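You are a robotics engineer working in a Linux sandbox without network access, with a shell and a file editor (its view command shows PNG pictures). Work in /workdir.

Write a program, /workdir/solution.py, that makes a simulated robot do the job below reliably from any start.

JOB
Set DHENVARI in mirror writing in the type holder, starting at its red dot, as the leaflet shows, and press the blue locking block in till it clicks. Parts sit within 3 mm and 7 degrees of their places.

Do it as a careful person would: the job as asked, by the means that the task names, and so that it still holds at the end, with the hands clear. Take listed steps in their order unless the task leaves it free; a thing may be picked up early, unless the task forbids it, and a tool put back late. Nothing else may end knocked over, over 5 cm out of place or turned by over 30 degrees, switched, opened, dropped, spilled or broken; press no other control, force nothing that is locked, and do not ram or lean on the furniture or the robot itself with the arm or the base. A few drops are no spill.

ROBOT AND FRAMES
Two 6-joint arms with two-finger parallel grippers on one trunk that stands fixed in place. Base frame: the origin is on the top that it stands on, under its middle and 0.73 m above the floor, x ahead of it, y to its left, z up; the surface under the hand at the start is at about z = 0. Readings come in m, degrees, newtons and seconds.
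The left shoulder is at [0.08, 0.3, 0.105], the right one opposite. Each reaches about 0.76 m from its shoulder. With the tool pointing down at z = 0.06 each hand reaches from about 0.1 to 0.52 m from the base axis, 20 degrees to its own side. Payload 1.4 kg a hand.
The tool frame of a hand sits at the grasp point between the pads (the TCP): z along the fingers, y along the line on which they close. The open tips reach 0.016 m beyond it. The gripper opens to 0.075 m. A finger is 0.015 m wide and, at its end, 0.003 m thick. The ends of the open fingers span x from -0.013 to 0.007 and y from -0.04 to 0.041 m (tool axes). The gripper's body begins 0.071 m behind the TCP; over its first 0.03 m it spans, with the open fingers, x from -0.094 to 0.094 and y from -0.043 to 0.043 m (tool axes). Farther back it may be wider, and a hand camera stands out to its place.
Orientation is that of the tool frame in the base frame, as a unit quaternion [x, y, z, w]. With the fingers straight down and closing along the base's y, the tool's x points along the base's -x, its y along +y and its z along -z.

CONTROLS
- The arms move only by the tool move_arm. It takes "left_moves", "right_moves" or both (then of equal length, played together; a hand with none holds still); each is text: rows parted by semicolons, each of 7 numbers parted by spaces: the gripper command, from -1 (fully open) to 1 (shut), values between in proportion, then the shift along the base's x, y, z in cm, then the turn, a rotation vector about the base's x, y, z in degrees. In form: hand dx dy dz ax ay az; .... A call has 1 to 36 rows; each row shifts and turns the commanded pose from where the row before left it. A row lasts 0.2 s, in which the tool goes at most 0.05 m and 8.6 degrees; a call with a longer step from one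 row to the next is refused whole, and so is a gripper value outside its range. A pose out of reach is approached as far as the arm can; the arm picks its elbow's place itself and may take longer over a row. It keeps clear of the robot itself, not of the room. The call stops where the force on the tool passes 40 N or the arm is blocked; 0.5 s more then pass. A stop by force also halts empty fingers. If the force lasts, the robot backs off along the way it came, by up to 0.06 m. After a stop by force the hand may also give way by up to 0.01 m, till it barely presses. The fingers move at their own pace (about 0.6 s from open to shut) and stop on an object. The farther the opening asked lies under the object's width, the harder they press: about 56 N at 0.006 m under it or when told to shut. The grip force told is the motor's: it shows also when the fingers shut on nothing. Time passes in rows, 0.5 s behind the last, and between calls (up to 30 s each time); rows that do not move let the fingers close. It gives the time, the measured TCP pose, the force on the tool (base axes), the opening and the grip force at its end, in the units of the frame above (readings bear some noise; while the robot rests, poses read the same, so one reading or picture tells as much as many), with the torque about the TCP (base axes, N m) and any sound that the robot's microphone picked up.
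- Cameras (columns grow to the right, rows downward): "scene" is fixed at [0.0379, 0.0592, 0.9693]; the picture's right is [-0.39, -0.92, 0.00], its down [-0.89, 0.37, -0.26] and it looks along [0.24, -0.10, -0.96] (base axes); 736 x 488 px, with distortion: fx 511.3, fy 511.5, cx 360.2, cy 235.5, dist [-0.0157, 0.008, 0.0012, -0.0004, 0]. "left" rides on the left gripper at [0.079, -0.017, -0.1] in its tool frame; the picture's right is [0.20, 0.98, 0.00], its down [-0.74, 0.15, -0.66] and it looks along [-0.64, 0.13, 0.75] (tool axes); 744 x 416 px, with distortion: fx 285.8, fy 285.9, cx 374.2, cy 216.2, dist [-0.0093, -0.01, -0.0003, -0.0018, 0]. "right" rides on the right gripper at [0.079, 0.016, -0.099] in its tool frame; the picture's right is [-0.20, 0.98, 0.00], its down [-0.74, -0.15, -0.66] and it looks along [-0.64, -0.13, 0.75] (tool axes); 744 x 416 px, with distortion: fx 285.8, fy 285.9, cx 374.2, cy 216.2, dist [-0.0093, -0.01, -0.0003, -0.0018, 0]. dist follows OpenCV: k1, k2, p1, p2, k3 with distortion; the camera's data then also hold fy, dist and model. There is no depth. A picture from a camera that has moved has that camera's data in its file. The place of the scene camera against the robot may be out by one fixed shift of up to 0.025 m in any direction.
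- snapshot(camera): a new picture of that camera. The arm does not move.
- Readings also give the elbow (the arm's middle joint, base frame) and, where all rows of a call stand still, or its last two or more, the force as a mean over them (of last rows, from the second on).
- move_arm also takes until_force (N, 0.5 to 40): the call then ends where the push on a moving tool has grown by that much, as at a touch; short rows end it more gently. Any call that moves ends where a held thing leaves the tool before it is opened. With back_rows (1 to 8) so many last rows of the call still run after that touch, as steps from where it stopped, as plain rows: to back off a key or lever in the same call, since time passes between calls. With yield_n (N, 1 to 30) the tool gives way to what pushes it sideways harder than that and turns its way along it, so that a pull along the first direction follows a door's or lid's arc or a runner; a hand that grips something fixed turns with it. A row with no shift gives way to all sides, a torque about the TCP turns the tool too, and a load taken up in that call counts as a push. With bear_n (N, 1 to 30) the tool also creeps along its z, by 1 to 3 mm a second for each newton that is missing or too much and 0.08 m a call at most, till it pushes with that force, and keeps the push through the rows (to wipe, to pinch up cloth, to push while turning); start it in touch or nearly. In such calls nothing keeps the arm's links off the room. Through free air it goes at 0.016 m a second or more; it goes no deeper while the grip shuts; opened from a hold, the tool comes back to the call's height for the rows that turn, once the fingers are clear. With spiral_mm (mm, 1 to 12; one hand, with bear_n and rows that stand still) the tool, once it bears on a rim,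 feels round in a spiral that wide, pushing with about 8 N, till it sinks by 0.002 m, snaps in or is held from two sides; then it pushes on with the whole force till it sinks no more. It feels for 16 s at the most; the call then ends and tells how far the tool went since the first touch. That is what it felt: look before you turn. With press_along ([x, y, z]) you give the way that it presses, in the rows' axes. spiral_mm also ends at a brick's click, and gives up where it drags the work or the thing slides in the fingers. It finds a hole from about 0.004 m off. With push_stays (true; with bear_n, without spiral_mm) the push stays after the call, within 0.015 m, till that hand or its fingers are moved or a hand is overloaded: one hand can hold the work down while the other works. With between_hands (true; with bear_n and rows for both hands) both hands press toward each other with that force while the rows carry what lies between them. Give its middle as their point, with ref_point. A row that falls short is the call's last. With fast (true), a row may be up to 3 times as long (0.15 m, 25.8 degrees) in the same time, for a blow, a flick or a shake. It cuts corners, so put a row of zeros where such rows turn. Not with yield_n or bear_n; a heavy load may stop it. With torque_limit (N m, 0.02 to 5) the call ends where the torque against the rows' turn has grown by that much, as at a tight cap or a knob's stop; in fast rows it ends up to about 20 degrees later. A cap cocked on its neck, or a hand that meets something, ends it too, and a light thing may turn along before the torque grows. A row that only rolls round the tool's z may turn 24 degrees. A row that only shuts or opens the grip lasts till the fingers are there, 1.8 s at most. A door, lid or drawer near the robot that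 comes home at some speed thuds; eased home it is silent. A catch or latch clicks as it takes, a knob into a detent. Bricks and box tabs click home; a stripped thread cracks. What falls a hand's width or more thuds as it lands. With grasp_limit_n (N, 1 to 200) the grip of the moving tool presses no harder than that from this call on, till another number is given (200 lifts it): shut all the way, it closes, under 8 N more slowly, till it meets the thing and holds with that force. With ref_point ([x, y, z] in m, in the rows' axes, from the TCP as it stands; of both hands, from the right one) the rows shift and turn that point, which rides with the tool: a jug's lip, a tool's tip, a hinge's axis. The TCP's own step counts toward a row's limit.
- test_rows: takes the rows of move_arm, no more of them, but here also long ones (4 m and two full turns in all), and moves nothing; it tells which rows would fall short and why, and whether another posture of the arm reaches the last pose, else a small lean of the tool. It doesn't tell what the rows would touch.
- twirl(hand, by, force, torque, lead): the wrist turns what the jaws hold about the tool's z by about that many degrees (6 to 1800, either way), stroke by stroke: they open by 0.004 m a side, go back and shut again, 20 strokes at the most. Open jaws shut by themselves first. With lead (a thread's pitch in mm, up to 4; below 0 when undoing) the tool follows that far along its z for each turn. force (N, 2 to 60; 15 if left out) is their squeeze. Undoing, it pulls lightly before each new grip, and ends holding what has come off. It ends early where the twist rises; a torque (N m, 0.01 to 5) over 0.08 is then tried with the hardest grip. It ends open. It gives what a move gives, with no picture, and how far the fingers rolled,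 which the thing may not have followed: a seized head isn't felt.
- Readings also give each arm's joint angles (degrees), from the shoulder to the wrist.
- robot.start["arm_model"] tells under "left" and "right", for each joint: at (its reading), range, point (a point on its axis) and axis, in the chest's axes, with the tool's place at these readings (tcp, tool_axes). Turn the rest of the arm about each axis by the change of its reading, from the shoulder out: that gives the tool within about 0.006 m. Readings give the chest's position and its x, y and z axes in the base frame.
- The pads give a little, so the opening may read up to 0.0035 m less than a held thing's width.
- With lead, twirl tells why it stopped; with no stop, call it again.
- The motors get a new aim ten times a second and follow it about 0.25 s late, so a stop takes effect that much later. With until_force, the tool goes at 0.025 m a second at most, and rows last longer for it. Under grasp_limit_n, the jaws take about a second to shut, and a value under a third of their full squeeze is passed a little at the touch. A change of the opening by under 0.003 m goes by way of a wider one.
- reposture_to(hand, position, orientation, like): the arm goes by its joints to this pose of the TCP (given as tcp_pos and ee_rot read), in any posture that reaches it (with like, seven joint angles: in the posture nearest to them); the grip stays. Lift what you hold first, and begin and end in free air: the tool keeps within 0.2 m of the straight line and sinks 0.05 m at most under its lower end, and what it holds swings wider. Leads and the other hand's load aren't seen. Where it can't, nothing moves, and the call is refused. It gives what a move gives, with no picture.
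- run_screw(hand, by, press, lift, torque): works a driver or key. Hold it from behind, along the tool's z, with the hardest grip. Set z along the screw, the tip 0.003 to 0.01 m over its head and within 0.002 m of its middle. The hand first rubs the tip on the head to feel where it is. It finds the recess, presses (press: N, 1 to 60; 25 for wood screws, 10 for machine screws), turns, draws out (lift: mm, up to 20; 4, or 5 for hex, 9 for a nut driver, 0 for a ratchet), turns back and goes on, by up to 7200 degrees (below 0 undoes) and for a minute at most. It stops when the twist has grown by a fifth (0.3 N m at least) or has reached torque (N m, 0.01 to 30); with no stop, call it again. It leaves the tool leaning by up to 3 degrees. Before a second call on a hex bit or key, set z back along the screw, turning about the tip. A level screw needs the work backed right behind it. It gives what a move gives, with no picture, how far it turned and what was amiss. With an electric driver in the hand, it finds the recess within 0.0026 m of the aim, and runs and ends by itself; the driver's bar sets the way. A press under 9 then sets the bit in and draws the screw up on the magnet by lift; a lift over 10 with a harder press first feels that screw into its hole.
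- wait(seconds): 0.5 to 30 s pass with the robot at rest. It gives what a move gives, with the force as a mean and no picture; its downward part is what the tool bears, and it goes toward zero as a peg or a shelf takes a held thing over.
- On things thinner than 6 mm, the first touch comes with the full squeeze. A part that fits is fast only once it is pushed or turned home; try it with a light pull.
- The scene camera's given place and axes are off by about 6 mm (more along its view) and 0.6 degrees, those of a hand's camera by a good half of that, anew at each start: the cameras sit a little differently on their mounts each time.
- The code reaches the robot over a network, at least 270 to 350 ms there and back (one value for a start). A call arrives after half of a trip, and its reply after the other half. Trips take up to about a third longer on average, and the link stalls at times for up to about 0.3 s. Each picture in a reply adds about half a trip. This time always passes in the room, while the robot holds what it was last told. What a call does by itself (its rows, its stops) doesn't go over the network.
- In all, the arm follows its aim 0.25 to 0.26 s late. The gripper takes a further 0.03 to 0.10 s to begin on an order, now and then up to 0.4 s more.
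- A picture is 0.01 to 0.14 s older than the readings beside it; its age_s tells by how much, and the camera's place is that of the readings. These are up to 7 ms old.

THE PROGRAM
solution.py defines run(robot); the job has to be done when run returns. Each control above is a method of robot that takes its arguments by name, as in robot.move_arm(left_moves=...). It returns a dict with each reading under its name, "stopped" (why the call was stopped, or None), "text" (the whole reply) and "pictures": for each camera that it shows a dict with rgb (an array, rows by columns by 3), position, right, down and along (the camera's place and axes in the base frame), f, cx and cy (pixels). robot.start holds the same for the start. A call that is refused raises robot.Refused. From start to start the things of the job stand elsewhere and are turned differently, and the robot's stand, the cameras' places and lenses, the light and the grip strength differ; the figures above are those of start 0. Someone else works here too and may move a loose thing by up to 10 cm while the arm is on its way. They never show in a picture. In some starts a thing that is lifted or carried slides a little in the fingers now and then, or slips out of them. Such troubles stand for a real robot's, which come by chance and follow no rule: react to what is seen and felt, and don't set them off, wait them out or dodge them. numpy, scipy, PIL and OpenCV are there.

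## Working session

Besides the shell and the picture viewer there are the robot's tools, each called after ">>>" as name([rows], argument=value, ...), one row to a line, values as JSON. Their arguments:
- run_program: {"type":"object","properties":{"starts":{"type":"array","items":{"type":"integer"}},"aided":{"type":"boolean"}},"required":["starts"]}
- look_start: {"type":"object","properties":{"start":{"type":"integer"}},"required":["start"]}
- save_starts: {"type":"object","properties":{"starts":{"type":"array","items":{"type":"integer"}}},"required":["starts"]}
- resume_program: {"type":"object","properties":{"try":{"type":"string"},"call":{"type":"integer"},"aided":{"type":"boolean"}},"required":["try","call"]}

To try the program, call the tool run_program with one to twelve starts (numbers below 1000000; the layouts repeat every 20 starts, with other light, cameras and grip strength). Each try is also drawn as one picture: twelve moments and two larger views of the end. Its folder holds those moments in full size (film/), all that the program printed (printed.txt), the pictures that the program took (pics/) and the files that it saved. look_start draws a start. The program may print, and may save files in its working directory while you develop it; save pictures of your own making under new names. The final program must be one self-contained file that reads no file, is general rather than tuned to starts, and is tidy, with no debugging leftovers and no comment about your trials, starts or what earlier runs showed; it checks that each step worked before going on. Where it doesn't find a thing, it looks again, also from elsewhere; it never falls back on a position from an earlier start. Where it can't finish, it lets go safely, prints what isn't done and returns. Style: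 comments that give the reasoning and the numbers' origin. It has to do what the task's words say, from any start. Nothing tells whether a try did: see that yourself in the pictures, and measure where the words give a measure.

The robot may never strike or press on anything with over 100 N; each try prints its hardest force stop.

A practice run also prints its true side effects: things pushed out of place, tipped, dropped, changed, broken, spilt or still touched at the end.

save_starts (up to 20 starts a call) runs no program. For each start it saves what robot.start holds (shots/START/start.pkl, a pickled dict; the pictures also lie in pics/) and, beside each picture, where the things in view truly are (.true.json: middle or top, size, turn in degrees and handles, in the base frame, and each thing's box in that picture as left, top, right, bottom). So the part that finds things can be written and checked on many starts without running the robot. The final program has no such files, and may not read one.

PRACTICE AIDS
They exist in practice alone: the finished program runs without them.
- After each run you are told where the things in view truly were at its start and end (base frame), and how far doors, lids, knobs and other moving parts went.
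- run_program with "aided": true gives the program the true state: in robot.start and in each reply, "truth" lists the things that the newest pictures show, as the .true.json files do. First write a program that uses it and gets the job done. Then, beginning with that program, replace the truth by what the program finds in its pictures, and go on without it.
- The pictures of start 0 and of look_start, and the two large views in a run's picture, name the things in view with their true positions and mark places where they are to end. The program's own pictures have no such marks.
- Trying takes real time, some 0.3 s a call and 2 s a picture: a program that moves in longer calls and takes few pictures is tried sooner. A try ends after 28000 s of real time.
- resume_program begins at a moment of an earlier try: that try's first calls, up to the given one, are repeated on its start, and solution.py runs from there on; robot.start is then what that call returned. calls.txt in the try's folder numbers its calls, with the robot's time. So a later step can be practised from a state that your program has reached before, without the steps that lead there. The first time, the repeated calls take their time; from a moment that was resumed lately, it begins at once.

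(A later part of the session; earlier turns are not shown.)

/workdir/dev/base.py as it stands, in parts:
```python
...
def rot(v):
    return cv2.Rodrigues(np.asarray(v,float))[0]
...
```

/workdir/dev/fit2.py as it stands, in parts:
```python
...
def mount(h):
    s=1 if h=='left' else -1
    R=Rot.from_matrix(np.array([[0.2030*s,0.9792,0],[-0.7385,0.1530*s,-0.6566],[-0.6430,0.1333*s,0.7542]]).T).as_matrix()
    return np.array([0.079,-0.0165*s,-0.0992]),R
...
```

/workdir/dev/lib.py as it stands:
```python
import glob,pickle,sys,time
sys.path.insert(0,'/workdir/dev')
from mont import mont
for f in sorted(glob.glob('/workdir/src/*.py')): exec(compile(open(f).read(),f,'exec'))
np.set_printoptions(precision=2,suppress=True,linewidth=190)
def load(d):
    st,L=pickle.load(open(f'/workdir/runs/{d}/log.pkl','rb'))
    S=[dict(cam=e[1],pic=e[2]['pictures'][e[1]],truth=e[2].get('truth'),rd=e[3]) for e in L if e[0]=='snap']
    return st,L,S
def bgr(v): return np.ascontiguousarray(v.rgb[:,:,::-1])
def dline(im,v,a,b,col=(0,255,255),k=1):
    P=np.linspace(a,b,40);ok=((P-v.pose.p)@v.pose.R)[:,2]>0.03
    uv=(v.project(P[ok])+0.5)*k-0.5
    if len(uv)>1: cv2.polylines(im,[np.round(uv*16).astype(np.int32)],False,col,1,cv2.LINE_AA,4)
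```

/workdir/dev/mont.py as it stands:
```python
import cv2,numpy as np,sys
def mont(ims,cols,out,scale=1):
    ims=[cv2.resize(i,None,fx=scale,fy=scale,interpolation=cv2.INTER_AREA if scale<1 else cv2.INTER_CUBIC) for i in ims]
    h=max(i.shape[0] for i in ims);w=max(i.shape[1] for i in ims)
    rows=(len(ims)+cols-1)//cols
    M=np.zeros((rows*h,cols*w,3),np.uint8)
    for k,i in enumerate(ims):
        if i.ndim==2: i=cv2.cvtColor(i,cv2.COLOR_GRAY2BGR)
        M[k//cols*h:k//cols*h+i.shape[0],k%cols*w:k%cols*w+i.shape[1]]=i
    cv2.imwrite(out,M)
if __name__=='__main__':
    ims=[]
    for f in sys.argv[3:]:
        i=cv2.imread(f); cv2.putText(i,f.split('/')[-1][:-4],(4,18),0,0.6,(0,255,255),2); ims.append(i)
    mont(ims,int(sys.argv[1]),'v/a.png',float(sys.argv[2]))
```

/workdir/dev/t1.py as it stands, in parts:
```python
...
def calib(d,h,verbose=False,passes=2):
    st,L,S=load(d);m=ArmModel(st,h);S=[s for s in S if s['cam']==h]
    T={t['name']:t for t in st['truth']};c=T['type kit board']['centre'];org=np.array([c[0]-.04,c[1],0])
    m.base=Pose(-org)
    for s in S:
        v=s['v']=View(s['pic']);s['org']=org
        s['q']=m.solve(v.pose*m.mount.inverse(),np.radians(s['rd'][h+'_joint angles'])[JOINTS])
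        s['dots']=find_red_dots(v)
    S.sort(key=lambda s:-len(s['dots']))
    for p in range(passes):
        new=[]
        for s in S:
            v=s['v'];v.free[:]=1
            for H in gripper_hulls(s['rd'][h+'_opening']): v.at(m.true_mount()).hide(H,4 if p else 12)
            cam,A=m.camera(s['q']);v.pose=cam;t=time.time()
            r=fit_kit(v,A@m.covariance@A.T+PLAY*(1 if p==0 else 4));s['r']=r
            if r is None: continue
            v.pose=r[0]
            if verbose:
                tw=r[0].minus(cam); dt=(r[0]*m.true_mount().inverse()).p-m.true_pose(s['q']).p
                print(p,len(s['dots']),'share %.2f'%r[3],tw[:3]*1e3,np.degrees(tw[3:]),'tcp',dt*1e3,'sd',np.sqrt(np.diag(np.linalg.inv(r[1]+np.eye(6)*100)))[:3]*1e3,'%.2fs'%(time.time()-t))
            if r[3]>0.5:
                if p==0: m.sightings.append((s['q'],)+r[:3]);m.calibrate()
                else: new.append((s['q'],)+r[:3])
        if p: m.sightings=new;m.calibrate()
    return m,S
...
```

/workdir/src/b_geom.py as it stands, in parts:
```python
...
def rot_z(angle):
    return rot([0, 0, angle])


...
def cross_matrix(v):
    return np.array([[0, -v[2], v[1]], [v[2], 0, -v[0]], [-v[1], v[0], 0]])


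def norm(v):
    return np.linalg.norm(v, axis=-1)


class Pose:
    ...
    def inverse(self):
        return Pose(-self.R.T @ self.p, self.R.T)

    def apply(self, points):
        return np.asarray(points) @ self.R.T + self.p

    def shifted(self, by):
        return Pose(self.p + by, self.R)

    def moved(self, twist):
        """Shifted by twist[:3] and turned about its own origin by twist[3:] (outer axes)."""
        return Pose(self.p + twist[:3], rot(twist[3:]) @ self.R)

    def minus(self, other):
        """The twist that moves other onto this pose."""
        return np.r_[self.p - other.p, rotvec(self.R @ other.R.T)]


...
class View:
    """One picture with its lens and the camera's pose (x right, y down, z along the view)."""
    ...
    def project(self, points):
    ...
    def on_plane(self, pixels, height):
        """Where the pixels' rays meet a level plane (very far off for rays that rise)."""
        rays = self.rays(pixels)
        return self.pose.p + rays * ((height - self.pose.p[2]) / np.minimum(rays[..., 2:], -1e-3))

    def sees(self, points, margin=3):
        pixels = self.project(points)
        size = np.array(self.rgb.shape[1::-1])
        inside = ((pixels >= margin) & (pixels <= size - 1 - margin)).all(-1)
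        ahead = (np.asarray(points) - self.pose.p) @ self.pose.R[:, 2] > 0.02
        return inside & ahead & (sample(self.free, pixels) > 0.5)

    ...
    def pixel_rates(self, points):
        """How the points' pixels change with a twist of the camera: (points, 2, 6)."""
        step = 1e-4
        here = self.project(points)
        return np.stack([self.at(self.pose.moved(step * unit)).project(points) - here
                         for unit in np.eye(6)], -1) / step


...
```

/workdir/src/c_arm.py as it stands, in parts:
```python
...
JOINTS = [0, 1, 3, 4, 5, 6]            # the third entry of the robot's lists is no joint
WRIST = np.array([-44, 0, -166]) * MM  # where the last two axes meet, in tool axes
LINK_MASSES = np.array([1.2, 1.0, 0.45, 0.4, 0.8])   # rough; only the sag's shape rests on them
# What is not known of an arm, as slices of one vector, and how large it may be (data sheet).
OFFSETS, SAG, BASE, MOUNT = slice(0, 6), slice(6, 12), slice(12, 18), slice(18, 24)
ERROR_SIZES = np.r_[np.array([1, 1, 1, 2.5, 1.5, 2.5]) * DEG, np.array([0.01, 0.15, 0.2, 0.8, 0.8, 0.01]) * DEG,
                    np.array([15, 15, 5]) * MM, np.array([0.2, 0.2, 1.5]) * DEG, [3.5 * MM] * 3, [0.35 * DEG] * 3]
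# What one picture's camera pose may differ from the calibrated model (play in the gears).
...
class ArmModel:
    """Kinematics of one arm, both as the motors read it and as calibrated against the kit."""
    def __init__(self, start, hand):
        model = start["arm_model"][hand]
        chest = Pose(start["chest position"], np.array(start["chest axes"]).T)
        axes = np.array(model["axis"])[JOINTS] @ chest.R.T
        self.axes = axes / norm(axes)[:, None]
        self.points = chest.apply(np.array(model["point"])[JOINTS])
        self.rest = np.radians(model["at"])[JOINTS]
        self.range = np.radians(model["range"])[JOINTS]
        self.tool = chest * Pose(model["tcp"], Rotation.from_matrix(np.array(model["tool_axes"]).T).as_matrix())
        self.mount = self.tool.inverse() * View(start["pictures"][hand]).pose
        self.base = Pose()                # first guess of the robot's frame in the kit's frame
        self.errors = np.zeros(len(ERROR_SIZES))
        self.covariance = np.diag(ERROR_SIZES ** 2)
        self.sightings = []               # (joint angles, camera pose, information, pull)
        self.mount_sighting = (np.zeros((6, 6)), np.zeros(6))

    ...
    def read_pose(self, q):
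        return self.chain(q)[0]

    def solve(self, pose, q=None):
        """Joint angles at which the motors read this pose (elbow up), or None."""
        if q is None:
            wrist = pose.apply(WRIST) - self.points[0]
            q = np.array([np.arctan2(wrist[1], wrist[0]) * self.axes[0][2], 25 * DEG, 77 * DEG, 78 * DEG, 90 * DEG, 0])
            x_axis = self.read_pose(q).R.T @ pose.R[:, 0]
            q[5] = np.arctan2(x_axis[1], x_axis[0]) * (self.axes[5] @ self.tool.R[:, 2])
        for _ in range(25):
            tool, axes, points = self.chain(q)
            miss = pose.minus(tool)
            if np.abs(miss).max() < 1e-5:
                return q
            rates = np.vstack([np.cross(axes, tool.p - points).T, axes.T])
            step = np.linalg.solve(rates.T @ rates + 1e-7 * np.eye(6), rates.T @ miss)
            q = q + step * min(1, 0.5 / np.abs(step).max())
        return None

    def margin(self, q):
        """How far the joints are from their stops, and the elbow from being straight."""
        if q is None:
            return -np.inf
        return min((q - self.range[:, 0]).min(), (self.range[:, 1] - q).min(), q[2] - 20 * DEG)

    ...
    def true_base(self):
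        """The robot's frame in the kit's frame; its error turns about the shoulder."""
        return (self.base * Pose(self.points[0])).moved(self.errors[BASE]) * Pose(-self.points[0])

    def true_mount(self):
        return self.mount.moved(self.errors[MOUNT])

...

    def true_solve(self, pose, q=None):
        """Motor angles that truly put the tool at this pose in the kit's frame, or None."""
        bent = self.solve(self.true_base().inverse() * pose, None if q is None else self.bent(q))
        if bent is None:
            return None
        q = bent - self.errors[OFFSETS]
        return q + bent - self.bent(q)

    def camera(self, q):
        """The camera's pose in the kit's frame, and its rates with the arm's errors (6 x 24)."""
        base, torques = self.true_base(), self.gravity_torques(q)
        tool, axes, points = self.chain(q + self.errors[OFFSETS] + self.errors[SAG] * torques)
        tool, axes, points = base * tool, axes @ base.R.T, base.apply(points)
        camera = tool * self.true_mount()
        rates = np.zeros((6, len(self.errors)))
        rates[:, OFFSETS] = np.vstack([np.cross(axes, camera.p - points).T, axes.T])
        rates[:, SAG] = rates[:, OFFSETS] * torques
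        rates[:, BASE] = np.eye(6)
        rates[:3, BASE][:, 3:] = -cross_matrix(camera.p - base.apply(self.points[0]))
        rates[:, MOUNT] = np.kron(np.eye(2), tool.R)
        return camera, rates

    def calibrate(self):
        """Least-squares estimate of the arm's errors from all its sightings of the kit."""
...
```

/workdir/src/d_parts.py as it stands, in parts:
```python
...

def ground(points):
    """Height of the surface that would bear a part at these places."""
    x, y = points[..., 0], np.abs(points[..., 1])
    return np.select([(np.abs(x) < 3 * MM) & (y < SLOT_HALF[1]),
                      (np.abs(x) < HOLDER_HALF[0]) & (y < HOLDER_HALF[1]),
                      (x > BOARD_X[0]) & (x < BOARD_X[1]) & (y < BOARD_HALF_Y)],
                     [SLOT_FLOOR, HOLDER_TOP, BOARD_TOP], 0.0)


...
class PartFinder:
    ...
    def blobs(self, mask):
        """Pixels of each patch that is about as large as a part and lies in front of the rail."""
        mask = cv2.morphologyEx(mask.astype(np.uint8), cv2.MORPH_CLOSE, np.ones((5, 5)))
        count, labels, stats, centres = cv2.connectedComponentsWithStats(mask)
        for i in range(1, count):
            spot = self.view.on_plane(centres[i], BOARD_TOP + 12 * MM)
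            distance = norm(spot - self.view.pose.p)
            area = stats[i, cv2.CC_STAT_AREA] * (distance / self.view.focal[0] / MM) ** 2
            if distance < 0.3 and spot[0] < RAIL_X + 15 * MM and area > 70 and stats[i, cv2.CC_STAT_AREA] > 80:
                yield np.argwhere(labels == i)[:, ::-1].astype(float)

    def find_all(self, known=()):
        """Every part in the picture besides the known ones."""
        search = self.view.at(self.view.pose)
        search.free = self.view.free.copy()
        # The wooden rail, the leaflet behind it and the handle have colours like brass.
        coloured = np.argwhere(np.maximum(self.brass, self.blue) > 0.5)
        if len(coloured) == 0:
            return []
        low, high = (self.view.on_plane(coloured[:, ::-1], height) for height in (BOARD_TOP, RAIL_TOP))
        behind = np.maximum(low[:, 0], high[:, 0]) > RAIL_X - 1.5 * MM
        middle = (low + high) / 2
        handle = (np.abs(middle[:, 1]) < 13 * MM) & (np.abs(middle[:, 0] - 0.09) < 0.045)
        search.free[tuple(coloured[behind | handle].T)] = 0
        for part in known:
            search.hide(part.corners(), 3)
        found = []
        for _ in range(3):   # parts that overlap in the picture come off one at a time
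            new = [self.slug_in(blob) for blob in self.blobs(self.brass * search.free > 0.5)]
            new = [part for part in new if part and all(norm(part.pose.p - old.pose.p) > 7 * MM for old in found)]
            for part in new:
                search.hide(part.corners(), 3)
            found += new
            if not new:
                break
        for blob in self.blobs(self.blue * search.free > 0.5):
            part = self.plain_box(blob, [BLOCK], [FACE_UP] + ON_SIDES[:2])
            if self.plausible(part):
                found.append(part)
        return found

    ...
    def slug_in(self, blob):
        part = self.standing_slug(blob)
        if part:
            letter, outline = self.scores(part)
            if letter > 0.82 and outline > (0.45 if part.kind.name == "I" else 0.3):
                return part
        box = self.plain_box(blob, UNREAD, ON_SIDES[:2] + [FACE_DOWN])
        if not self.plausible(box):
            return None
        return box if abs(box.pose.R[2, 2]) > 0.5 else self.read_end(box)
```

View /workdir/v/a.png

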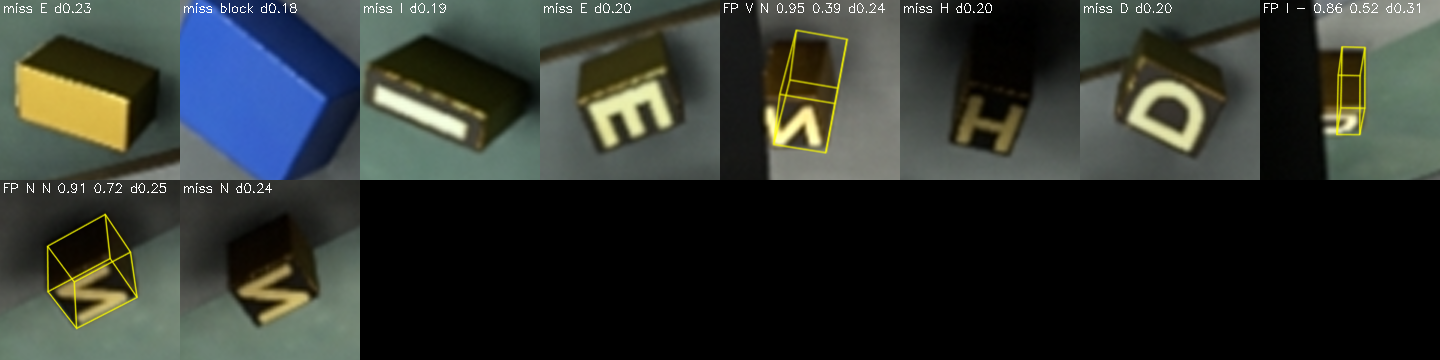

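```bash
cd /workdir; export OMP_NUM_THREADS=1 OPENBLAS_NUM_THREADS=1; python - <<'E'
s=open('src/d_parts.py').read()
a=s.index("        # The wooden rail, the leaflet behind");b=s.index("        for part in known:")
s=s[:a]+'''        # The rail, the leaflet behind it, the board's sides and the handle have colours like brass.
        coloured = np.argwhere(np.maximum(self.brass, self.blue) > 0.5)
        if len(coloured) == 0:
            return []
        table, low, high = (self.view.on_plane(coloured[:, ::-1], height) for height in (0, BOARD_TOP, RAIL_TOP))
        behind = np.maximum(low[:, 0], high[:, 0]) > RAIL_X - 1.5 * MM
        side = (depth_in_board(table) > -1.5 * MM) & (depth_in_board(low) < 1.5 * MM)
        middle = (low + high) / 2
        handle = (np.abs(middle[:, 1]) < 13 * MM) & (np.abs(middle[:, 0] - 0.09) < 0.045)
        search.free[tuple(coloured[behind | side | handle].T)] = 0
'''+s[b:]
s=s.replace('''def ground(points):
    """Height of the surface that would bear a part at these places."""
    x, y = points[..., 0], np.abs(points[..., 1])
''','''def depth_in_board(points):
    x, y = points[..., 0], np.abs(points[..., 1])
    return np.minimum(np.minimum(x - BOARD_X[0], BOARD_X[1] - x), BOARD_HALF_Y - y)


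def ground(points):
    """Height of the surface that would bear a part at these places."""
    x, y = points[..., 0], np.abs(points[..., 1])
''').replace('''(np.abs(x) < HOLDER_HALF[0]) & (y < HOLDER_HALF[1]),
                      (x > BOARD_X[0]) & (x < BOARD_X[1]) & (y < BOARD_HALF_Y)],''','''(np.abs(x) < HOLDER_HALF[0]) & (y < HOLDER_HALF[1]),
                      depth_in_board(points) > -3 * MM],''')
s=s.replace("area > 70 and","area > 45 and")
s=s.replace('''            if letter > 0.82 and outline > (0.45 if part.kind.name == "I" else 0.3):
                return part''','''            # Half a letter can pass for another, and any stroke for an I.
            whole = self.view.sees(part.pose.apply(part.kind.face * (1.4, 1.2, 1))).all()
            if letter > 0.82 and outline > (0.45 if part.kind.name == "I" else 0.3):
                return part if whole else None''')
open('src/d_parts.py','w').write(s)
E
python dev/t7.py
```

```text
lying ? [0.47 0.41 2.  ] [ 0.  0. -1.] [0.   0.64] 0.21 145.0
lying ? [-0.19 -0.91  0.  ] [-0.54 -0.84 -0.  ] [0.   0.62] 0.21 145.0
lying ? [1.11 0.03 0.  ] [-0.55 -0.84 -0.  ] [0.   0.62] 0.23 145.0
lying ? [-1.45  0.2   0.  ] [0.15 0.99 0.  ] [0.   0.69] 0.27 145.0
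lying ? [-0.85  1.07  0.  ] [0.56 0.83 0.  ] [0.  0.7] 0.28 145.0
lying ? [-0.23 -0.93  0.  ] [-0.56 -0.83 -0.  ] [0.   0.67] 0.21 145.0
lying ? [-0.36  0.54  0.  ] [0.56 0.83 0.  ] [0.   0.65] 0.22 145.0
t/pic 0.48863931695620216 163 8
[[-0.98 -2.09  0.   -2.5   0.87  0.42  0.15]
 [-0.58 -1.23  0.   -1.6   0.91  0.51  0.18]
 [ 0.   -0.16  0.    0.    0.97  0.61  0.23]
 [ 0.5   0.89  0.    1.5   0.99  0.7   0.29]
 [ 1.96  2.93  0.    2.6   1.    0.75  0.31]]
[[-0.73 -1.8  -0.5  -1.5   1.    0.65  0.22]
 [ 4.09  1.49 -2.    2.9   0.    0.78  0.29]
 [ 0.27  0.72 -0.5  -0.25  1.    0.74  0.3 ]
 [ 0.31 -0.   -0.5   0.35  1.    0.77  0.2 ]
 [-0.01  0.43 -0.5   0.35  1.    0.79  0.24]
 [ 0.13  0.32 -0.5   1.6   1.    0.75  0.18]
 [-0.07  0.98 -0.5   0.4   1.    0.82  0.24]
 [-0.9  -1.14 -0.5   3.    1.    0.7   0.28]
 [ 0.39  0.71 -0.5  -1.35  1.    0.82  0.23]
 [ 0.31  0.35 -0.5  -1.35  1.    0.8   0.21]
 [ 0.71  3.29 -1.   -3.25  0.    0.71  0.29]]
```

View /workdir/v/a.png

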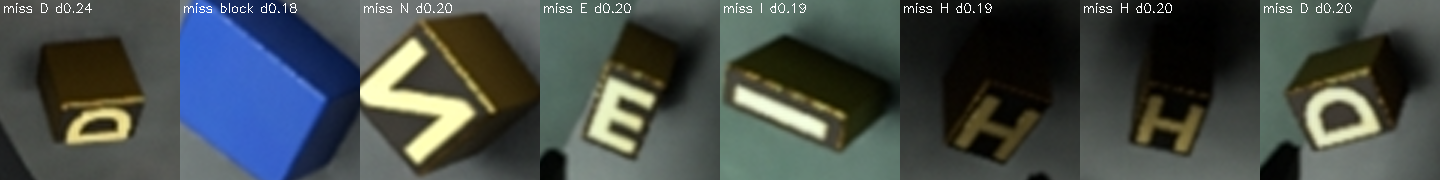

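```bash
cd /workdir; export OMP_NUM_THREADS=1 OPENBLAS_NUM_THREADS=1; cat > dev/t8.py <<'E'
from lib import *
from scipy.optimize import least_squares
ALL=pickle.load(open('dev/all.pkl','rb'));ims=[];D=[]
def tip(grey,uv):
    k=4;w=cv2.resize(cv2.getRectSubPix(grey,(51,51),tuple(uv)),None,fx=k,fy=k,interpolation=cv2.INTER_CUBIC)
    dark,bright=np.percentile(w,[5,60]);m=(w<(dark+bright)/2).astype(np.uint8)
    n,lab,st,c=cv2.connectedComponentsWithStats(m);m=lab==1+np.argmax(st[1:,4])
    P=np.argwhere(m);top=P[P[:,0]<P[:,0].min()+3*k].mean(0)[::-1]
    im=cv2.cvtColor(np.clip(w*120,0,255).astype(np.uint8),cv2.COLOR_GRAY2BGR);cv2.circle(im,tuple(np.round(top).astype(int)),2,(0,0,255),-1);ims.append(im)
    return uv+(top+.5)/k-.5-25
for d,h,m,S in ALL:
    v=S[0]['v'].at(m.true_mount());op=S[0]['rd'][h+'_opening']
    for sub in(S[:5],S[5:10]):
        G=[s['v'].rgb.mean(-1) for s in sub];grey=np.median([g/np.median(g) for g in G],0).astype(np.float32)
        uv=np.array([tip(grey,v.at(m.mount).project([.003,sg*.04,.016])) for sg in(-1,1)]);print(d,h,op,uv.ravel())
        D.append((h,m,v,uv))
mont(ims,8,'v/a.png',0.8)
def res(x):
    R=[]
    for i,(h,m,v,uv) in enumerate(D):
        e=x[5+6*(i//2):11+6*(i//2)]*np.r_[[MM]*3,[DEG]*3];L=np.linalg.cholesky(np.linalg.inv(m.covariance[MOUNT,MOUNT]))
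        P=np.array([[x[0],-x[1],x[4]],[x[2],x[3],x[4]]])*MM
        R+=list((v.at(m.mount.moved(e)).project(P)-uv).ravel()/.7)+list(L.T@(e-m.errors[MOUNT])*.7)
    return np.r_[R,(x[4]-15)/.5]
r=least_squares(res,np.r_[3,40,3,40,16,np.zeros(36)]);print(r.x[:5],np.sqrt(np.diag(np.linalg.inv(r.jac.T@r.jac)))[:5]);print(r.x[5:].reshape(6,6));print(r.fun[:-1].reshape(12,10))
E
python dev/t8.py
```

```text
003_start0 left 0.0752 [272.98 166.55 444.32 195.55]
003_start0 left 0.0752 [273.02 166.59 444.48 195.72]
003_start0 right 0.0748 [299.1  195.95 458.66 168.72]
003_start0 right 0.0748 [288.59 186.03 458.52 168.47]
003_start11 left 0.0751 [287.04 160.87 455.71 189.53]
003_start11 left 0.0751 [287.17 160.86 455.96 189.51]
003_start11 right 0.0752 [290.27 184.7  451.86 155.55]
003_start11 right 0.0752 [290.18 185.19 452.22 155.08]
003_start18 left 0.0749 [290.93 158.2  456.4  187.89]
003_start18 left 0.0749 [290.88 158.35 456.58 186.18]
003_start18 right 0.0752 [295.13 193.99 451.22 165.55]
003_start18 right 0.0752 [295.16 194.31 451.19 165.52]
[ 4.92 39.43  4.78 39.81 14.8 ] [0.48 0.31 0.48 0.28 0.46]
[[-0.95  6.81  5.39 -0.31  0.07  0.19]
 [ 1.89 -1.11 -0.55  0.21  0.25 -0.64]
 [-3.01  2.    2.34  0.07 -0.1   0.16]
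 [-5.05  1.15 -3.67  0.16  0.5  -0.09]
 [-2.9   0.44 -0.47  0.13 -0.25  0.02]
 [ 2.02  0.36 -4.83 -0.43  0.2   0.12]]
[[ 0.03 -0.18  1.05 -0.09  0.7   0.87  0.73  0.01  0.21  0.7 ]
 [-0.02 -0.24  0.82 -0.34  0.7   0.87  0.73  0.01  0.21  0.7 ]
 [-4.04 -4.2  -0.05 -1.98 -1.53  2.95  0.14 -0.56 -0.46 -1.21]
 [10.99  9.98  0.15 -1.63 -1.53  2.95  0.14 -0.56 -0.46 -1.21]
 [-0.28 -0.72  0.22  0.34  0.39 -0.45  0.63  0.09  0.18  0.38]
 [-0.46 -0.69 -0.13  0.36  0.39 -0.45  0.63  0.09  0.18  0.38]
 [-1.55 -0.63  0.05  0.19  0.72 -1.4  -0.2   0.35  0.2  -0.02]
 [-1.43 -1.32 -0.46  0.86  0.72 -1.4  -0.2   0.35  0.2  -0.02]
 [-0.3  -0.46 -0.81 -0.51 -0.35 -1.14  0.07  0.2  -0.09  0.03]
 [-0.23 -0.67 -1.07  1.93 -0.35 -1.14  0.07  0.2  -0.09  0.03]
 [-0.74 -0.38 -0.18  0.52  0.24 -0.77 -0.46  0.16  0.06  0.17]
 [-0.79 -0.83 -0.13  0.55  0.24 -0.77 -0.46  0.16  0.06  0.17]]
```

View /workdir/v/a.png

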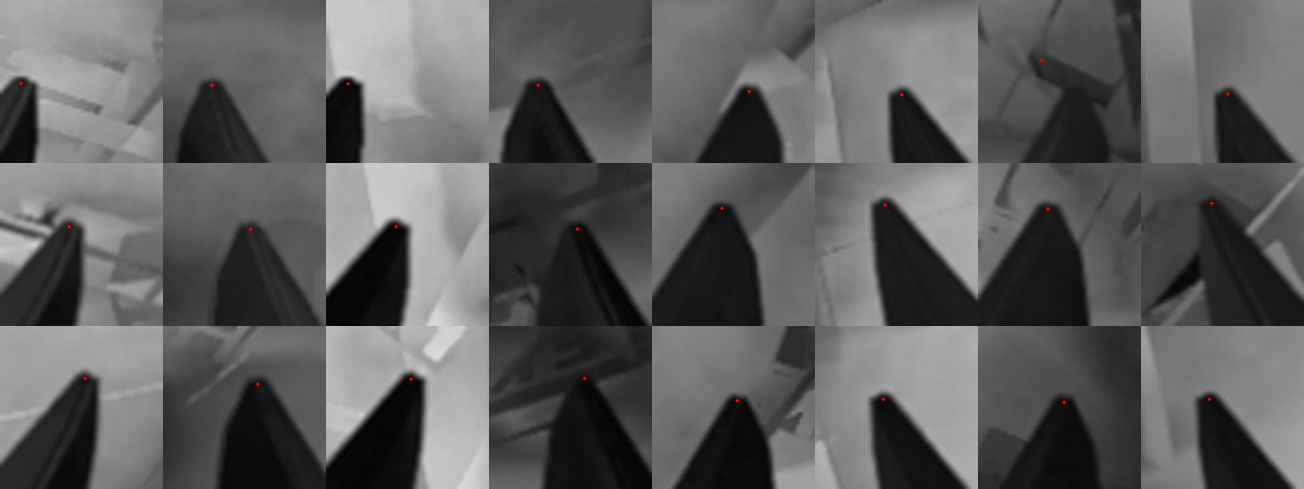

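```bash
cd /workdir; export OMP_NUM_THREADS=1 OPENBLAS_NUM_THREADS=1; sed -i 's/grey=np.median(\[g\/np.median(g) for g in G\],0)/grey=np.percentile([g\/np.median(g) for g in G],75,0)/; s/m=(w<(dark+bright)\/2)/m=(w<0.6*dark+0.4*bright)/; s/\[.003,sg\*.04,.016\]/[.0045,sg*.0395,.015]/' dev/t8.py; cat >> dev/t8.py <<'E'
ims=[];O=[]
for i in range(20):
    st=pickle.load(open(f'shots/{i}/start.pkl','rb'))
    for h in HANDS:
        m=ArmModel(st,h);v=View(st['pictures'][h]).at(m.mount);g=v.rgb.mean(-1).astype(np.float32);g/=np.median(g)
        P=np.array([[4.5,-39.5,15],[4.5,39.5,15]])*MM;uv=np.array([tip(g,v.project(p)) for p in P])
        r=least_squares(lambda e:np.r_[(v.at(m.mount.shifted(e*MM)).project(P)-uv).ravel()],np.zeros(3));O.append(np.r_[r.x,np.abs(r.fun).max()])
O=np.array(O);ok=(O[:,3]<1.5)&(np.abs(O[:,:3]).max(1)<9);print(O[ok].T);print(ok.sum(),O[ok].mean(0),O[ok].std(0))
E
python dev/t8.py
```

```text
003_start0 left 0.0752 [273.04 166.68 444.4  195.6 ]
003_start0 left 0.0752 [273.04 166.63 444.18 195.72]
003_start0 right 0.0748 [299.05 196.06 458.77 168.75]
003_start0 right 0.0748 [299.25 194.84 458.68 168.73]
003_start11 left 0.0751 [287.18 160.88 456.07 189.39]
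003_start11 left 0.0751 [287.11 160.92 455.85 189.05]
003_start11 right 0.0752 [290.12 184.91 451.92 155.43]
003_start11 right 0.0752 [290.26 184.92 452.   155.7 ]
003_start18 left 0.0749 [290.98 158.44 456.4  187.85]
003_start18 left 0.0749 [290.82 158.44 456.49 187.74]
003_start18 right 0.0752 [295.06 194.18 451.2  165.6 ]
003_start18 right 0.0752 [295.21 194.15 451.19 165.61]
[ 3.86 39.47  4.17 40.06 14.99] [0.48 0.3  0.48 0.28 0.46]
[[-1.14  6.66  4.78 -0.32  0.05  0.06]
 [ 2.3  -0.49 -1.04  0.25  0.31 -0.02]
 [-3.24  1.88  1.64  0.07 -0.12  0.08]
 [-5.18  1.14 -4.27  0.14  0.48 -0.2 ]
 [-3.09  0.06 -0.88  0.13 -0.27 -0.23]
 [ 1.9   0.37 -5.45 -0.44  0.19  0.04]]
[[ 0.48  0.36  0.54 -0.37  0.23  1.26  0.48 -0.03  0.09  0.44]
 [ 0.47  0.43  0.86 -0.54  0.23  1.26  0.48 -0.03  0.09  0.44]
 [-0.62 -0.65  1.1  -0.97  0.76  0.61  0.   -0.04  0.21  0.06]
 [-0.91  1.1   1.22 -0.93  0.76  0.61  0.   -0.04  0.21  0.06]
 [ 0.09 -0.13 -0.63  0.03 -0.24 -0.29  0.35  0.03  0.01  0.22]
 [ 0.2  -0.18 -0.31  0.52 -0.24 -0.29  0.35  0.03  0.01  0.22]
 [-0.42 -0.25 -0.17  0.41  0.17 -0.65 -0.39  0.17  0.05 -0.24]
 [-0.62 -0.27 -0.28  0.04  0.17 -0.65 -0.39  0.17  0.05 -0.24]
 [ 0.1   0.28 -1.04  0.13 -0.74 -0.69 -0.1   0.2  -0.24 -0.49]
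 [ 0.33  0.27 -1.17  0.28 -0.74 -0.69 -0.1   0.2  -0.24 -0.49]
 [ 0.25 -0.06 -0.27  0.32 -0.25 -0.17 -0.67  0.01 -0.05  0.01]
 [ 0.03 -0.02 -0.25  0.31 -0.25 -0.17 -0.67  0.01 -0.05  0.01]]
[[ 3.69 -0.81 -1.08  3.67  0.97  2.61  0.58  1.47  4.48 -3.53 -0.67  4.86 -0.01 -3.3  -3.93 -0.7   1.19 -1.95  6.85  2.16 -8.   -0.22  1.6  -3.87  1.23  0.84]
 [-1.27  1.24 -2.54  1.75  0.05 -2.12 -3.31  2.16  3.74  0.2   0.94  1.61 -1.49  1.43  0.5   0.7  -1.7   3.12  2.85  1.09 -0.12 -2.41  4.03 -0.24  2.59 -2.81]
 [-0.84  0.04  0.53 -0.51  1.04 -1.08  0.82 -0.18 -8.64  1.83  3.34 -8.55  1.67  2.24 -2.97 -1.62 -2.65  0.02 -3.91 -5.1   0.41 -1.76 -2.22  0.04 -3.12 -2.21]
 [ 0.07  0.58  0.32  0.84  0.48  0.27  0.05  0.03  0.54  0.4   0.41  0.02  0.22  0.36  0.42  0.31  0.75  0.05  0.22  0.09  0.26  0.31  0.1   0.07  0.33  0.49]]
26 [ 0.31  0.38 -1.28  0.31] [3.17 2.06 2.87 0.22]
```

```bash
cd /workdir; export OMP_NUM_THREADS=1 OPENBLAS_NUM_THREADS=1; cat > dev/t9.py <<'E'
from lib import *
np.set_printoptions(precision=4)
for i in (0,13,5):
    st=pickle.load(open(f'shots/{i}/start.pkl','rb'))
    m=ArmModel(st,'right');print(st['chest position'],st['chest axes']);print(np.c_[m.axes,m.points,np.degrees(m.rest),np.degrees(m.range)]);print(m.tool.p,m.tool.apply(WRIST),m.tool.R.T.ravel())
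    print('wrist on axes',[norm(np.cross(m.tool.apply(WRIST)-m.points[j],m.axes[j])) for j in(4,5)],(m.tool.apply(WRIST)-m.points[0])@m.axes[1])
ims=[]
for i in range(20):
    st=pickle.load(open(f'shots/{i}/start.pkl','rb'));v=View(st['pictures']['scene']);im=bgr(v);print(i,v.pose.p,st['chest position'],end='; ')
    for x,y in ((.04,0),):dline(im,v,(x,y,0),(x,y,.5))
    ims.append(im)
mont(ims,5,'v/a.png',0.42)
E
python dev/t9.py
```

```text
[-0.0, -0.0, 0.1051] [[1.0, 0.0, 0.0], [0.0, 1.0, 0.0], [0.0, 0.0, 1.0]]
[[   0.        0.        1.        0.06     -0.3       0.0642    0.43   -148.      173.    ]
 [  -0.0076    1.        0.        0.08     -0.2998    0.1051   26.24    -88.      118.    ]
 [  -0.0076    1.        0.        0.1967   -0.2989    0.3419   73.92      2.      175.    ]
 [  -0.0076    1.        0.        0.4484   -0.297     0.3578   81.34    -88.       88.    ]
 [  -0.9996   -0.0076    0.0262    0.486    -0.2968    0.2828   89.54      2.      178.    ]
 [  -0.0262    0.0078   -0.9996    0.4456   -0.2968    0.2485    0.8    -118.      118.    ]]
[ 0.3982 -0.2955  0.1187] [ 0.4465 -0.2971  0.2835] [-0.9996  0.0064  0.0263  0.0066  0.9999  0.0076 -0.0262  0.0078 -0.9996]
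wrist on axes [np.float64(0.00035344078778410065), np.float64(2.051667903158557e-05)] -1.1607149810180626e-05
[-0.0, 0.0001, 0.1052] [[1.0, 0.0, 0.0], [0.0, 1.0, 0.0], [0.0, 0.0, 1.0]]
[[   0.        0.        1.        0.06     -0.2999    0.0643    0.5    -148.      173.    ]
 [  -0.0087    1.        0.        0.08     -0.2997    0.1052   26.2     -88.      118.    ]
 [  -0.0087    1.        0.        0.1966   -0.2987    0.3421   73.37      2.      175.    ]
 [  -0.0087    1.        0.        0.4481   -0.2965    0.3605   82.65    -88.       88.    ]
 [  -0.9992   -0.0087    0.0389    0.4847   -0.2962    0.285    89.67      2.      178.    ]
 [  -0.0389    0.0054   -0.9992    0.4439   -0.2964    0.2513    0.62   -118.      118.    ]]
[ 0.3948 -0.2956  0.1221] [ 0.4452 -0.2966  0.2863] [-0.9992  0.0021  0.0389  0.0023  1.      0.0054 -0.0389  0.0054 -0.9992]
wrist on axes [np.float64(0.00028150377830090734), np.float64(3.837962142466358e-05)] -4.707194057260508e-05
[0.0, -0.0, 0.1051] [[1.0, 0.0, 0.0], [0.0, 1.0, 0.0], [0.0, 0.0, 1.0]]
[[   0.        0.        1.        0.06     -0.3       0.0642    0.41   -148.      173.    ]
 [  -0.0071    1.        0.        0.08     -0.2998    0.1051   26.25    -88.      118.    ]
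 [  -0.0071    1.        0.        0.1968   -0.299     0.3419   73.79      2.      175.    ]
 [  -0.0071    1.        0.        0.4485   -0.2972    0.3583   81.59    -88.       88.    ]
 [  -0.9996   -0.0071    0.0285    0.4859   -0.297     0.2832   89.64      2.      178.    ]
 [  -0.0285    0.0061   -0.9996    0.4454   -0.297     0.249     0.67   -118.      118.    ]]
[ 0.3976 -0.296   0.1193] [ 0.4463 -0.2972  0.284 ] [-0.9996  0.0046  0.0285  0.0047  1.      0.0059 -0.0285  0.0061 -0.9996]
wrist on axes [np.float64(0.00036115427658743734), np.float64(8.710302823568386e-05)] 4.945706799569367e-05
0 [0.0379 0.0592 0.9693] [-0.0, -0.0, 0.1051]; 1 [ 0.1299 -0.0382  0.9787] [0.0001, -0.0, 0.1049]; 2 [-0.0198 -0.1583  0.9567] [-0.0001, -0.0, 0.1051]; 3 [-0.0629 -0.1897  1.3236] [-0.0001, 0.0001, 0.1048]; 4 [0.0866 0.0088 0.9797] [0.0, 0.0001, 0.105]; 5 [-0.0157 -0.3158  0.8911] [0.0, -0.0, 0.1051]; 6 [-0.1682 -0.7353  1.0157] [0.0001, -0.0, 0.1048]; 7 [ 0.0617 -0.187   0.9803] [-0.0001, -0.0002, 0.1049]; 8 [0.0208 0.3319 0.9865] [0.0, 0.0, 0.1051]; 9 [-0.2479 -0.6492  0.3847] [0.0003, 0.0001, 0.1048]; 10 [0.1013 0.0735 0.983 ] [0.0, -0.0001, 0.1051]; 11 [-0.0154  0.0323  0.9425] [-0.0, 0.0001, 0.105]; 12 [ 0.0621 -0.1201  1.0135] [0.0001, 0.0002, 0.1051]; 13 [0.0147 0.0672 1.0147] [-0.0, 0.0001, 0.1052]; 14 [-0.0005 -0.0004  0.9386] [0.0002, 0.0001, 0.1049]; 15 [-0.0781  0.0137  0.9575] [-0.0001, 0.0, 0.1051]; 16 [0.1035 0.3515 0.9716] [-0.0001, -0.0, 0.1049]; 17 [ 0.072  -0.0118  0.9898] [-0.0001, 0.0, 0.105]; 18 [0.132  0.0405 1.0065] [0.0001, -0.0, 0.105]; 19 [ 0.0603 -0.1261  0.9897] [0.0001, 0.0001, 0.1051]; 
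```

View /workdir/v/a.png

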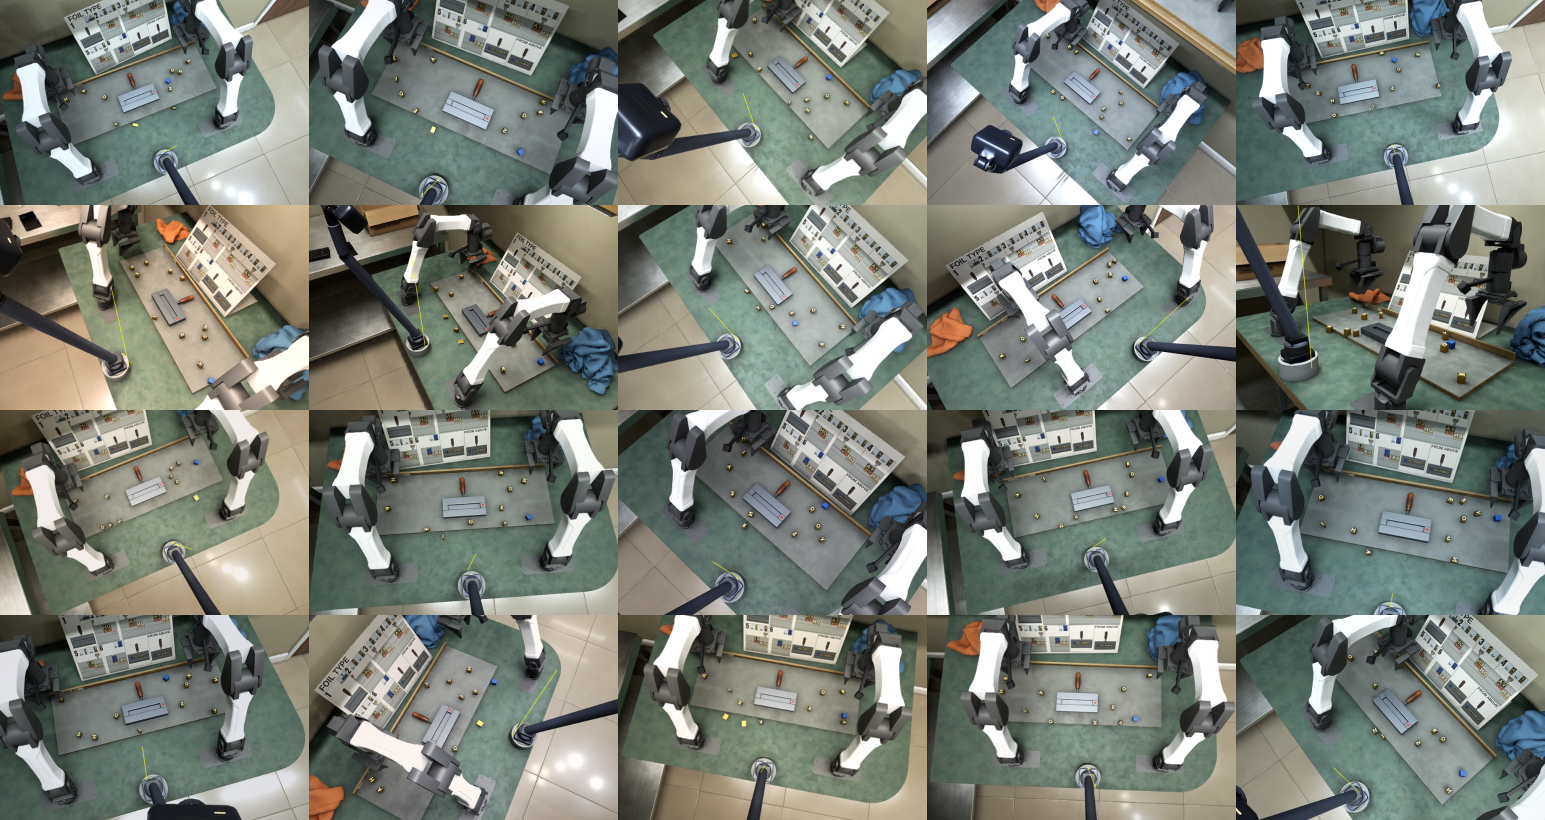

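```bash
cd /workdir; export OMP_NUM_THREADS=1 OPENBLAS_NUM_THREADS=1; python - <<'E'
s=open('src/c_arm.py').read()
a=s.index("    def solve(self, pose, q=None):");b=s.index("    def margin(self, q):")
s=s[:a]+'''    def flat(self, vector):
        """A vector in the plane of the arm at rest, as a complex number (outward + i up)."""
        return complex(vector[0] * self.axes[1, 1] - vector[1] * self.axes[1, 0], vector[2])

    def solve(self, pose):
        """Joint angles at which the motors read this pose (elbow up), or None."""
        across, (foot, shoulder, elbow, wrist) = self.axes[1], self.points[:4]
        centre = pose.apply(self.centre) - foot
        swing = np.angle(complex(self.flat(centre).real, centre @ across))
        axes = rot_z(-swing) @ pose.R @ self.tool.R.T   # how the hand is turned from its rest
        roll_axis = axes @ self.axes[5]
        pitch = self.flat(roll_axis) / self.flat(self.axes[5])
        pitch /= abs(pitch)
        reach = (complex(norm(centre[:2]), centre[2]) + pitch * self.flat(wrist - self.tool.apply(self.centre))
                 - self.flat(shoulder - foot))
        upper, fore = self.flat(elbow - shoulder), self.flat(wrist - elbow)
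        cosine = (abs(reach) ** 2 + abs(upper) ** 2 - abs(fore) ** 2) / (2 * abs(reach * upper))
        if abs(cosine) >= 1:
            return None
        raised = reach * abs(upper / reach) * np.exp(1j * np.arccos(cosine))
        slopes = -np.angle([raised / upper, (reach - raised) / fore, pitch])
        sideways = np.arcsin(self.axes[5] @ across) - np.arcsin(np.clip(roll_axis @ across, -1, 1))
        unrolled = rot(across * slopes[2]) @ rot(self.axes[4] * sideways)
        rolled = unrolled.T @ axes @ self.axes[4]
        roll = np.arctan2(rolled @ cross_matrix(self.axes[5]) @ self.axes[4], rolled @ self.axes[4])
        return self.rest + (swing, slopes[0], slopes[1] - slopes[0], slopes[2] - slopes[1], sideways, roll)

'''+s[b:]
s=s.replace("WRIST = np.array([-44, 0, -166]) * MM  # where the last two axes meet, in tool axes\n","")
s=s.replace('''        self.mount = self.tool''','''        # Where the last two axes meet, in tool axes.
        self.centre = self.tool.inverse().apply(self.points[5] + self.axes[5] * ((self.points[4] - self.points[5]) @ self.axes[5]))
        self.mount = self.tool''')
a=s.index("    def true_solve(self");b=s.index("    def camera(self")
s=s[:a]+'''    def true_solve(self, pose, with_sag=True):
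        """Motor angles that truly put the tool at this pose in the kit's frame, or None."""
        bent = self.solve(self.true_base().inverse() * pose)
        if bent is None:
            return None
        q = bent - self.errors[OFFSETS]
        return q + bent - self.bent(q) if with_sag else q

'''+s[b:]
s=s.replace("np.array([0.2, 0.2, 1.5]) * DEG","np.array([0.25, 0.4, 1.5]) * DEG")
s+='''
    def sight_fingertips(self, views, opening):
        """Fixes the camera's place on the hand by where the open fingertips show."""
        # Over several pictures the ground is bright somewhere, while the fingers stay black.
        greys = [view.rgb.mean(-1) for view in views]
        grey = np.percentile([g / np.median(g) for g in greys], 75, axis=0).astype(np.float32)
        view = views[0].at(self.true_mount())
        tips = np.array([(4 * MM, side * (opening / 2 + 2.1 * MM), 15.3 * MM) for side in (-1, 1)])
        misses = []
        for pixel in view.project(tips):
            window = cv2.resize(cv2.getRectSubPix(grey, (61, 61), tuple(pixel)), None, fx=4, fy=4,
                                interpolation=cv2.INTER_CUBIC)
            dark = window < np.percentile(window, [3, 60]) @ (0.6, 0.4)
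            _, labels, stats, _ = cv2.connectedComponentsWithStats(dark.astype(np.uint8))
            finger = np.argwhere(labels == 1 + np.argmax(stats[1:, cv2.CC_STAT_AREA]))
            apex = finger[finger[:, 0] < finger[:, 0].min() + 12].mean(0)[::-1]
            misses += list((apex + 0.5) / 4 - 30.5)
        rates = view.pixel_rates(tips).reshape(4, 6)
        spread = rates @ self.covariance[MOUNT, MOUNT] @ rates.T + np.eye(4)
        if misses @ np.linalg.solve(spread, misses) > 25:
            return False
        self.mount_sighting = (rates.T @ rates / 0.7 ** 2, rates.T @ (misses + rates @ self.errors[MOUNT]) / 0.7 ** 2)
        self.calibrate()
        return True
'''
open('src/c_arm.py','w').write(s)
s=open('dev/t1.py').read().replace("m.solve(v.pose*m.mount.inverse(),np.radians(s['rd'][h+'_joint angles'])[JOINTS])","m.solve(v.pose*m.mount.inverse())");open('dev/t1.py','w').write(s)
E
cat > dev/t9.py <<'E'
from lib import *
import json
np.set_printoptions(precision=4)
rng=np.random.default_rng(0)
for i in (0,13):
  st=pickle.load(open(f'shots/{i}/start.pkl','rb'))
  for h in HANDS:
    m=ArmModel(st,h);E=[];t=0
    for k in range(300):
        q=np.radians(rng.uniform([-90,-20,25,-20,30,-118],[90,70,150,88,150,118]));P=m.read_pose(q);t0=time.time();q2=m.solve(P);t+=time.time()-t0
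        if q2 is not None and np.abs(q2-q).max()<.1: E.append(np.abs(m.read_pose(q2).minus(P)))
    print(len(E),np.max(E,0)*1e3,t/300)
for i in range(20):
    T={t['name']:t for t in json.load(open(f'shots/{i}/pics/000_scene.true.json'))['things']}
    b=T['type kit board']['centre'];l=T.get('leaflet')
    print(i,b[:2],l and (np.round(np.array(l['centre'])-[b[0]-.04,b[1],0],3),l['size'],l['yaw'],l['tilt']),len([n for n in T if 'slug' in n or 'block' in n]))
E
python dev/t9.py
```

```text
7 [10.4194 40.5384  0.0199  0.0071  0.005  88.4259] 0.0002773253122965495
298 [0.0318 0.0306 0.0215 0.0244 0.0306 0.0268] 0.00021339178085327148
7 [ 7.2056 30.8071  0.0121  0.0041  0.0074 64.3853] 0.00022018988927205403
299 [0.0432 0.0449 0.0414 0.0242 0.0251 0.024 ] 0.0003004344304402669
0 [0.343, 0.005] (array([ 0.306, -0.051,  0.133]), [0.42, 0.193, 0.265], -84.0, 0) 11
1 [0.343, 0.005] (array([0.317, 0.046, 0.133]), [0.42, 0.193, 0.265], -88.0, 0) 11
2 [0.343, 0.105] (array([0.319, 0.075, 0.133]), [0.42, 0.193, 0.265], -89.0, 0) 11
3 [0.343, 0.105] (array([ 0.306, -0.023,  0.133]), [0.42, 0.193, 0.265], -91.0, 0) 11
4 [0.343, 0.105] (array([ 0.297, -0.065,  0.133]), [0.42, 0.193, 0.265], -88.0, 0) 11
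5 [0.343, 0.155] None 11
6 [0.343, 0.005] (array([0.319, 0.025, 0.133]), [0.42, 0.193, 0.265], -86.0, 0) 10
7 [0.343, 0.105] (array([ 0.301, -0.072,  0.133]), [0.42, 0.193, 0.265], -89.0, 0) 11
8 [0.343, 0.155] (array([0.299, 0.076, 0.133]), [0.42, 0.193, 0.265], -91.0, 0) 10
9 [0.343, 0.005] (array([0.302, 0.021, 0.133]), [0.42, 0.193, 0.265], -85.0, 0) 10
10 [0.343, 0.005] (array([0.31 , 0.086, 0.133]), [0.42, 0.193, 0.265], -93.0, 0) 11
11 [0.343, 0.005] (array([0.311, 0.085, 0.133]), [0.42, 0.193, 0.265], -85.0, 0) 11
12 [0.343, 0.105] (array([ 0.287, -0.054,  0.133]), [0.42, 0.193, 0.265], -91.0, 0) 11
13 [0.293, -0.045] (array([0.32 , 0.132, 0.133]), [0.42, 0.193, 0.265], -92.0, 0) 11
14 [0.343, 0.005] (array([0.316, 0.06 , 0.133]), [0.42, 0.193, 0.265], -93.0, 0) 11
15 [0.343, -0.045] (array([0.305, 0.017, 0.133]), [0.42, 0.193, 0.265], -90.0, 0) 11
16 [0.343, 0.105] (array([ 0.298, -0.075,  0.133]), [0.42, 0.193, 0.265], -93.0, 0) 11
17 [0.343, 0.005] (array([ 0.302, -0.024,  0.133]), [0.42, 0.193, 0.265], -89.0, 0) 11
18 [0.343, 0.055] (array([0.319, 0.045, 0.133]), [0.42, 0.193, 0.265], -87.0, 0) 11
19 [0.343, 0.155] (array([ 0.294, -0.042,  0.133]), [0.42, 0.193, 0.265], -91.0, 0) 11
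```

```bash
cd /workdir; export OMP_NUM_THREADS=1 OPENBLAS_NUM_THREADS=1; python - <<'E'
import pickle,numpy as np
np.set_printoptions(precision=3,suppress=True)
st=pickle.load(open('shots/0/start.pkl','rb'));m=st['arm_model']['left'];print(np.c_[m['axis'],m['at'],m['range']])
print([k for k in st],st['text'][-600:])
E
```

```text
[[   0.       0.      -1.       0.52  -148.     173.   ]
 [   0.009    1.       0.      25.24   -88.     118.   ]
 [   0.       0.       0.       0.       0.       0.   ]
 [   0.009    1.       0.      76.63     2.     175.   ]
 [   0.009    1.       0.      78.87   -88.      88.   ]
 [   1.      -0.009   -0.013   89.51     2.     178.   ]
 [   0.013    0.009    1.       0.66  -118.     118.   ]]
['stopped', 'text', 'clock', 'left_tcp_pos', 'left_ee_rot', 'left_wrist_force', 'left_ft_torque', 'left_opening', 'left_gripper_force', 'left_joint angles', 'left_elbow', 'right_tcp_pos', 'right_ee_rot', 'right_wrist_force', 'right_ft_torque', 'right_opening', 'right_gripper_force', 'right_joint angles', 'right_elbow', 'chest position', 'chest axes', 'pictures', 'arm_model'] orce: [0.1, -0.7, -0.7]
left_ft_torque: [-0.01, 0.0, 0.0]
left_opening: 0.0752
left_gripper_force: 0.1
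left_joint angles: [0.5, 25.2, 0.0, 76.6, 78.9, 89.5, 0.7]
left_elbow: [0.1935, 0.298, 0.3455]
right_tcp_pos: [0.3981, -0.2956, 0.1187]
right_ee_rot: [0.003, 1.0, 0.004, -0.013]
right_wrist_force: [-0.7, 0.8, -0.5]
right_ft_torque: [0.0, -0.04, 0.02]
right_opening: 0.0748
right_gripper_force: 0.0
right_joint angles: [0.4, 26.2, 0.0, 73.9, 81.3, 89.5, 0.8]
right_elbow: [0.1998, -0.2993, 0.3417]
chest position: [-0.0, -0.0, 0.1051]
chest axes: [[1.0, 0.0, 0.0], [0.0, 1.0, 0.0], [0.0, 0.0, 1.0]]
```

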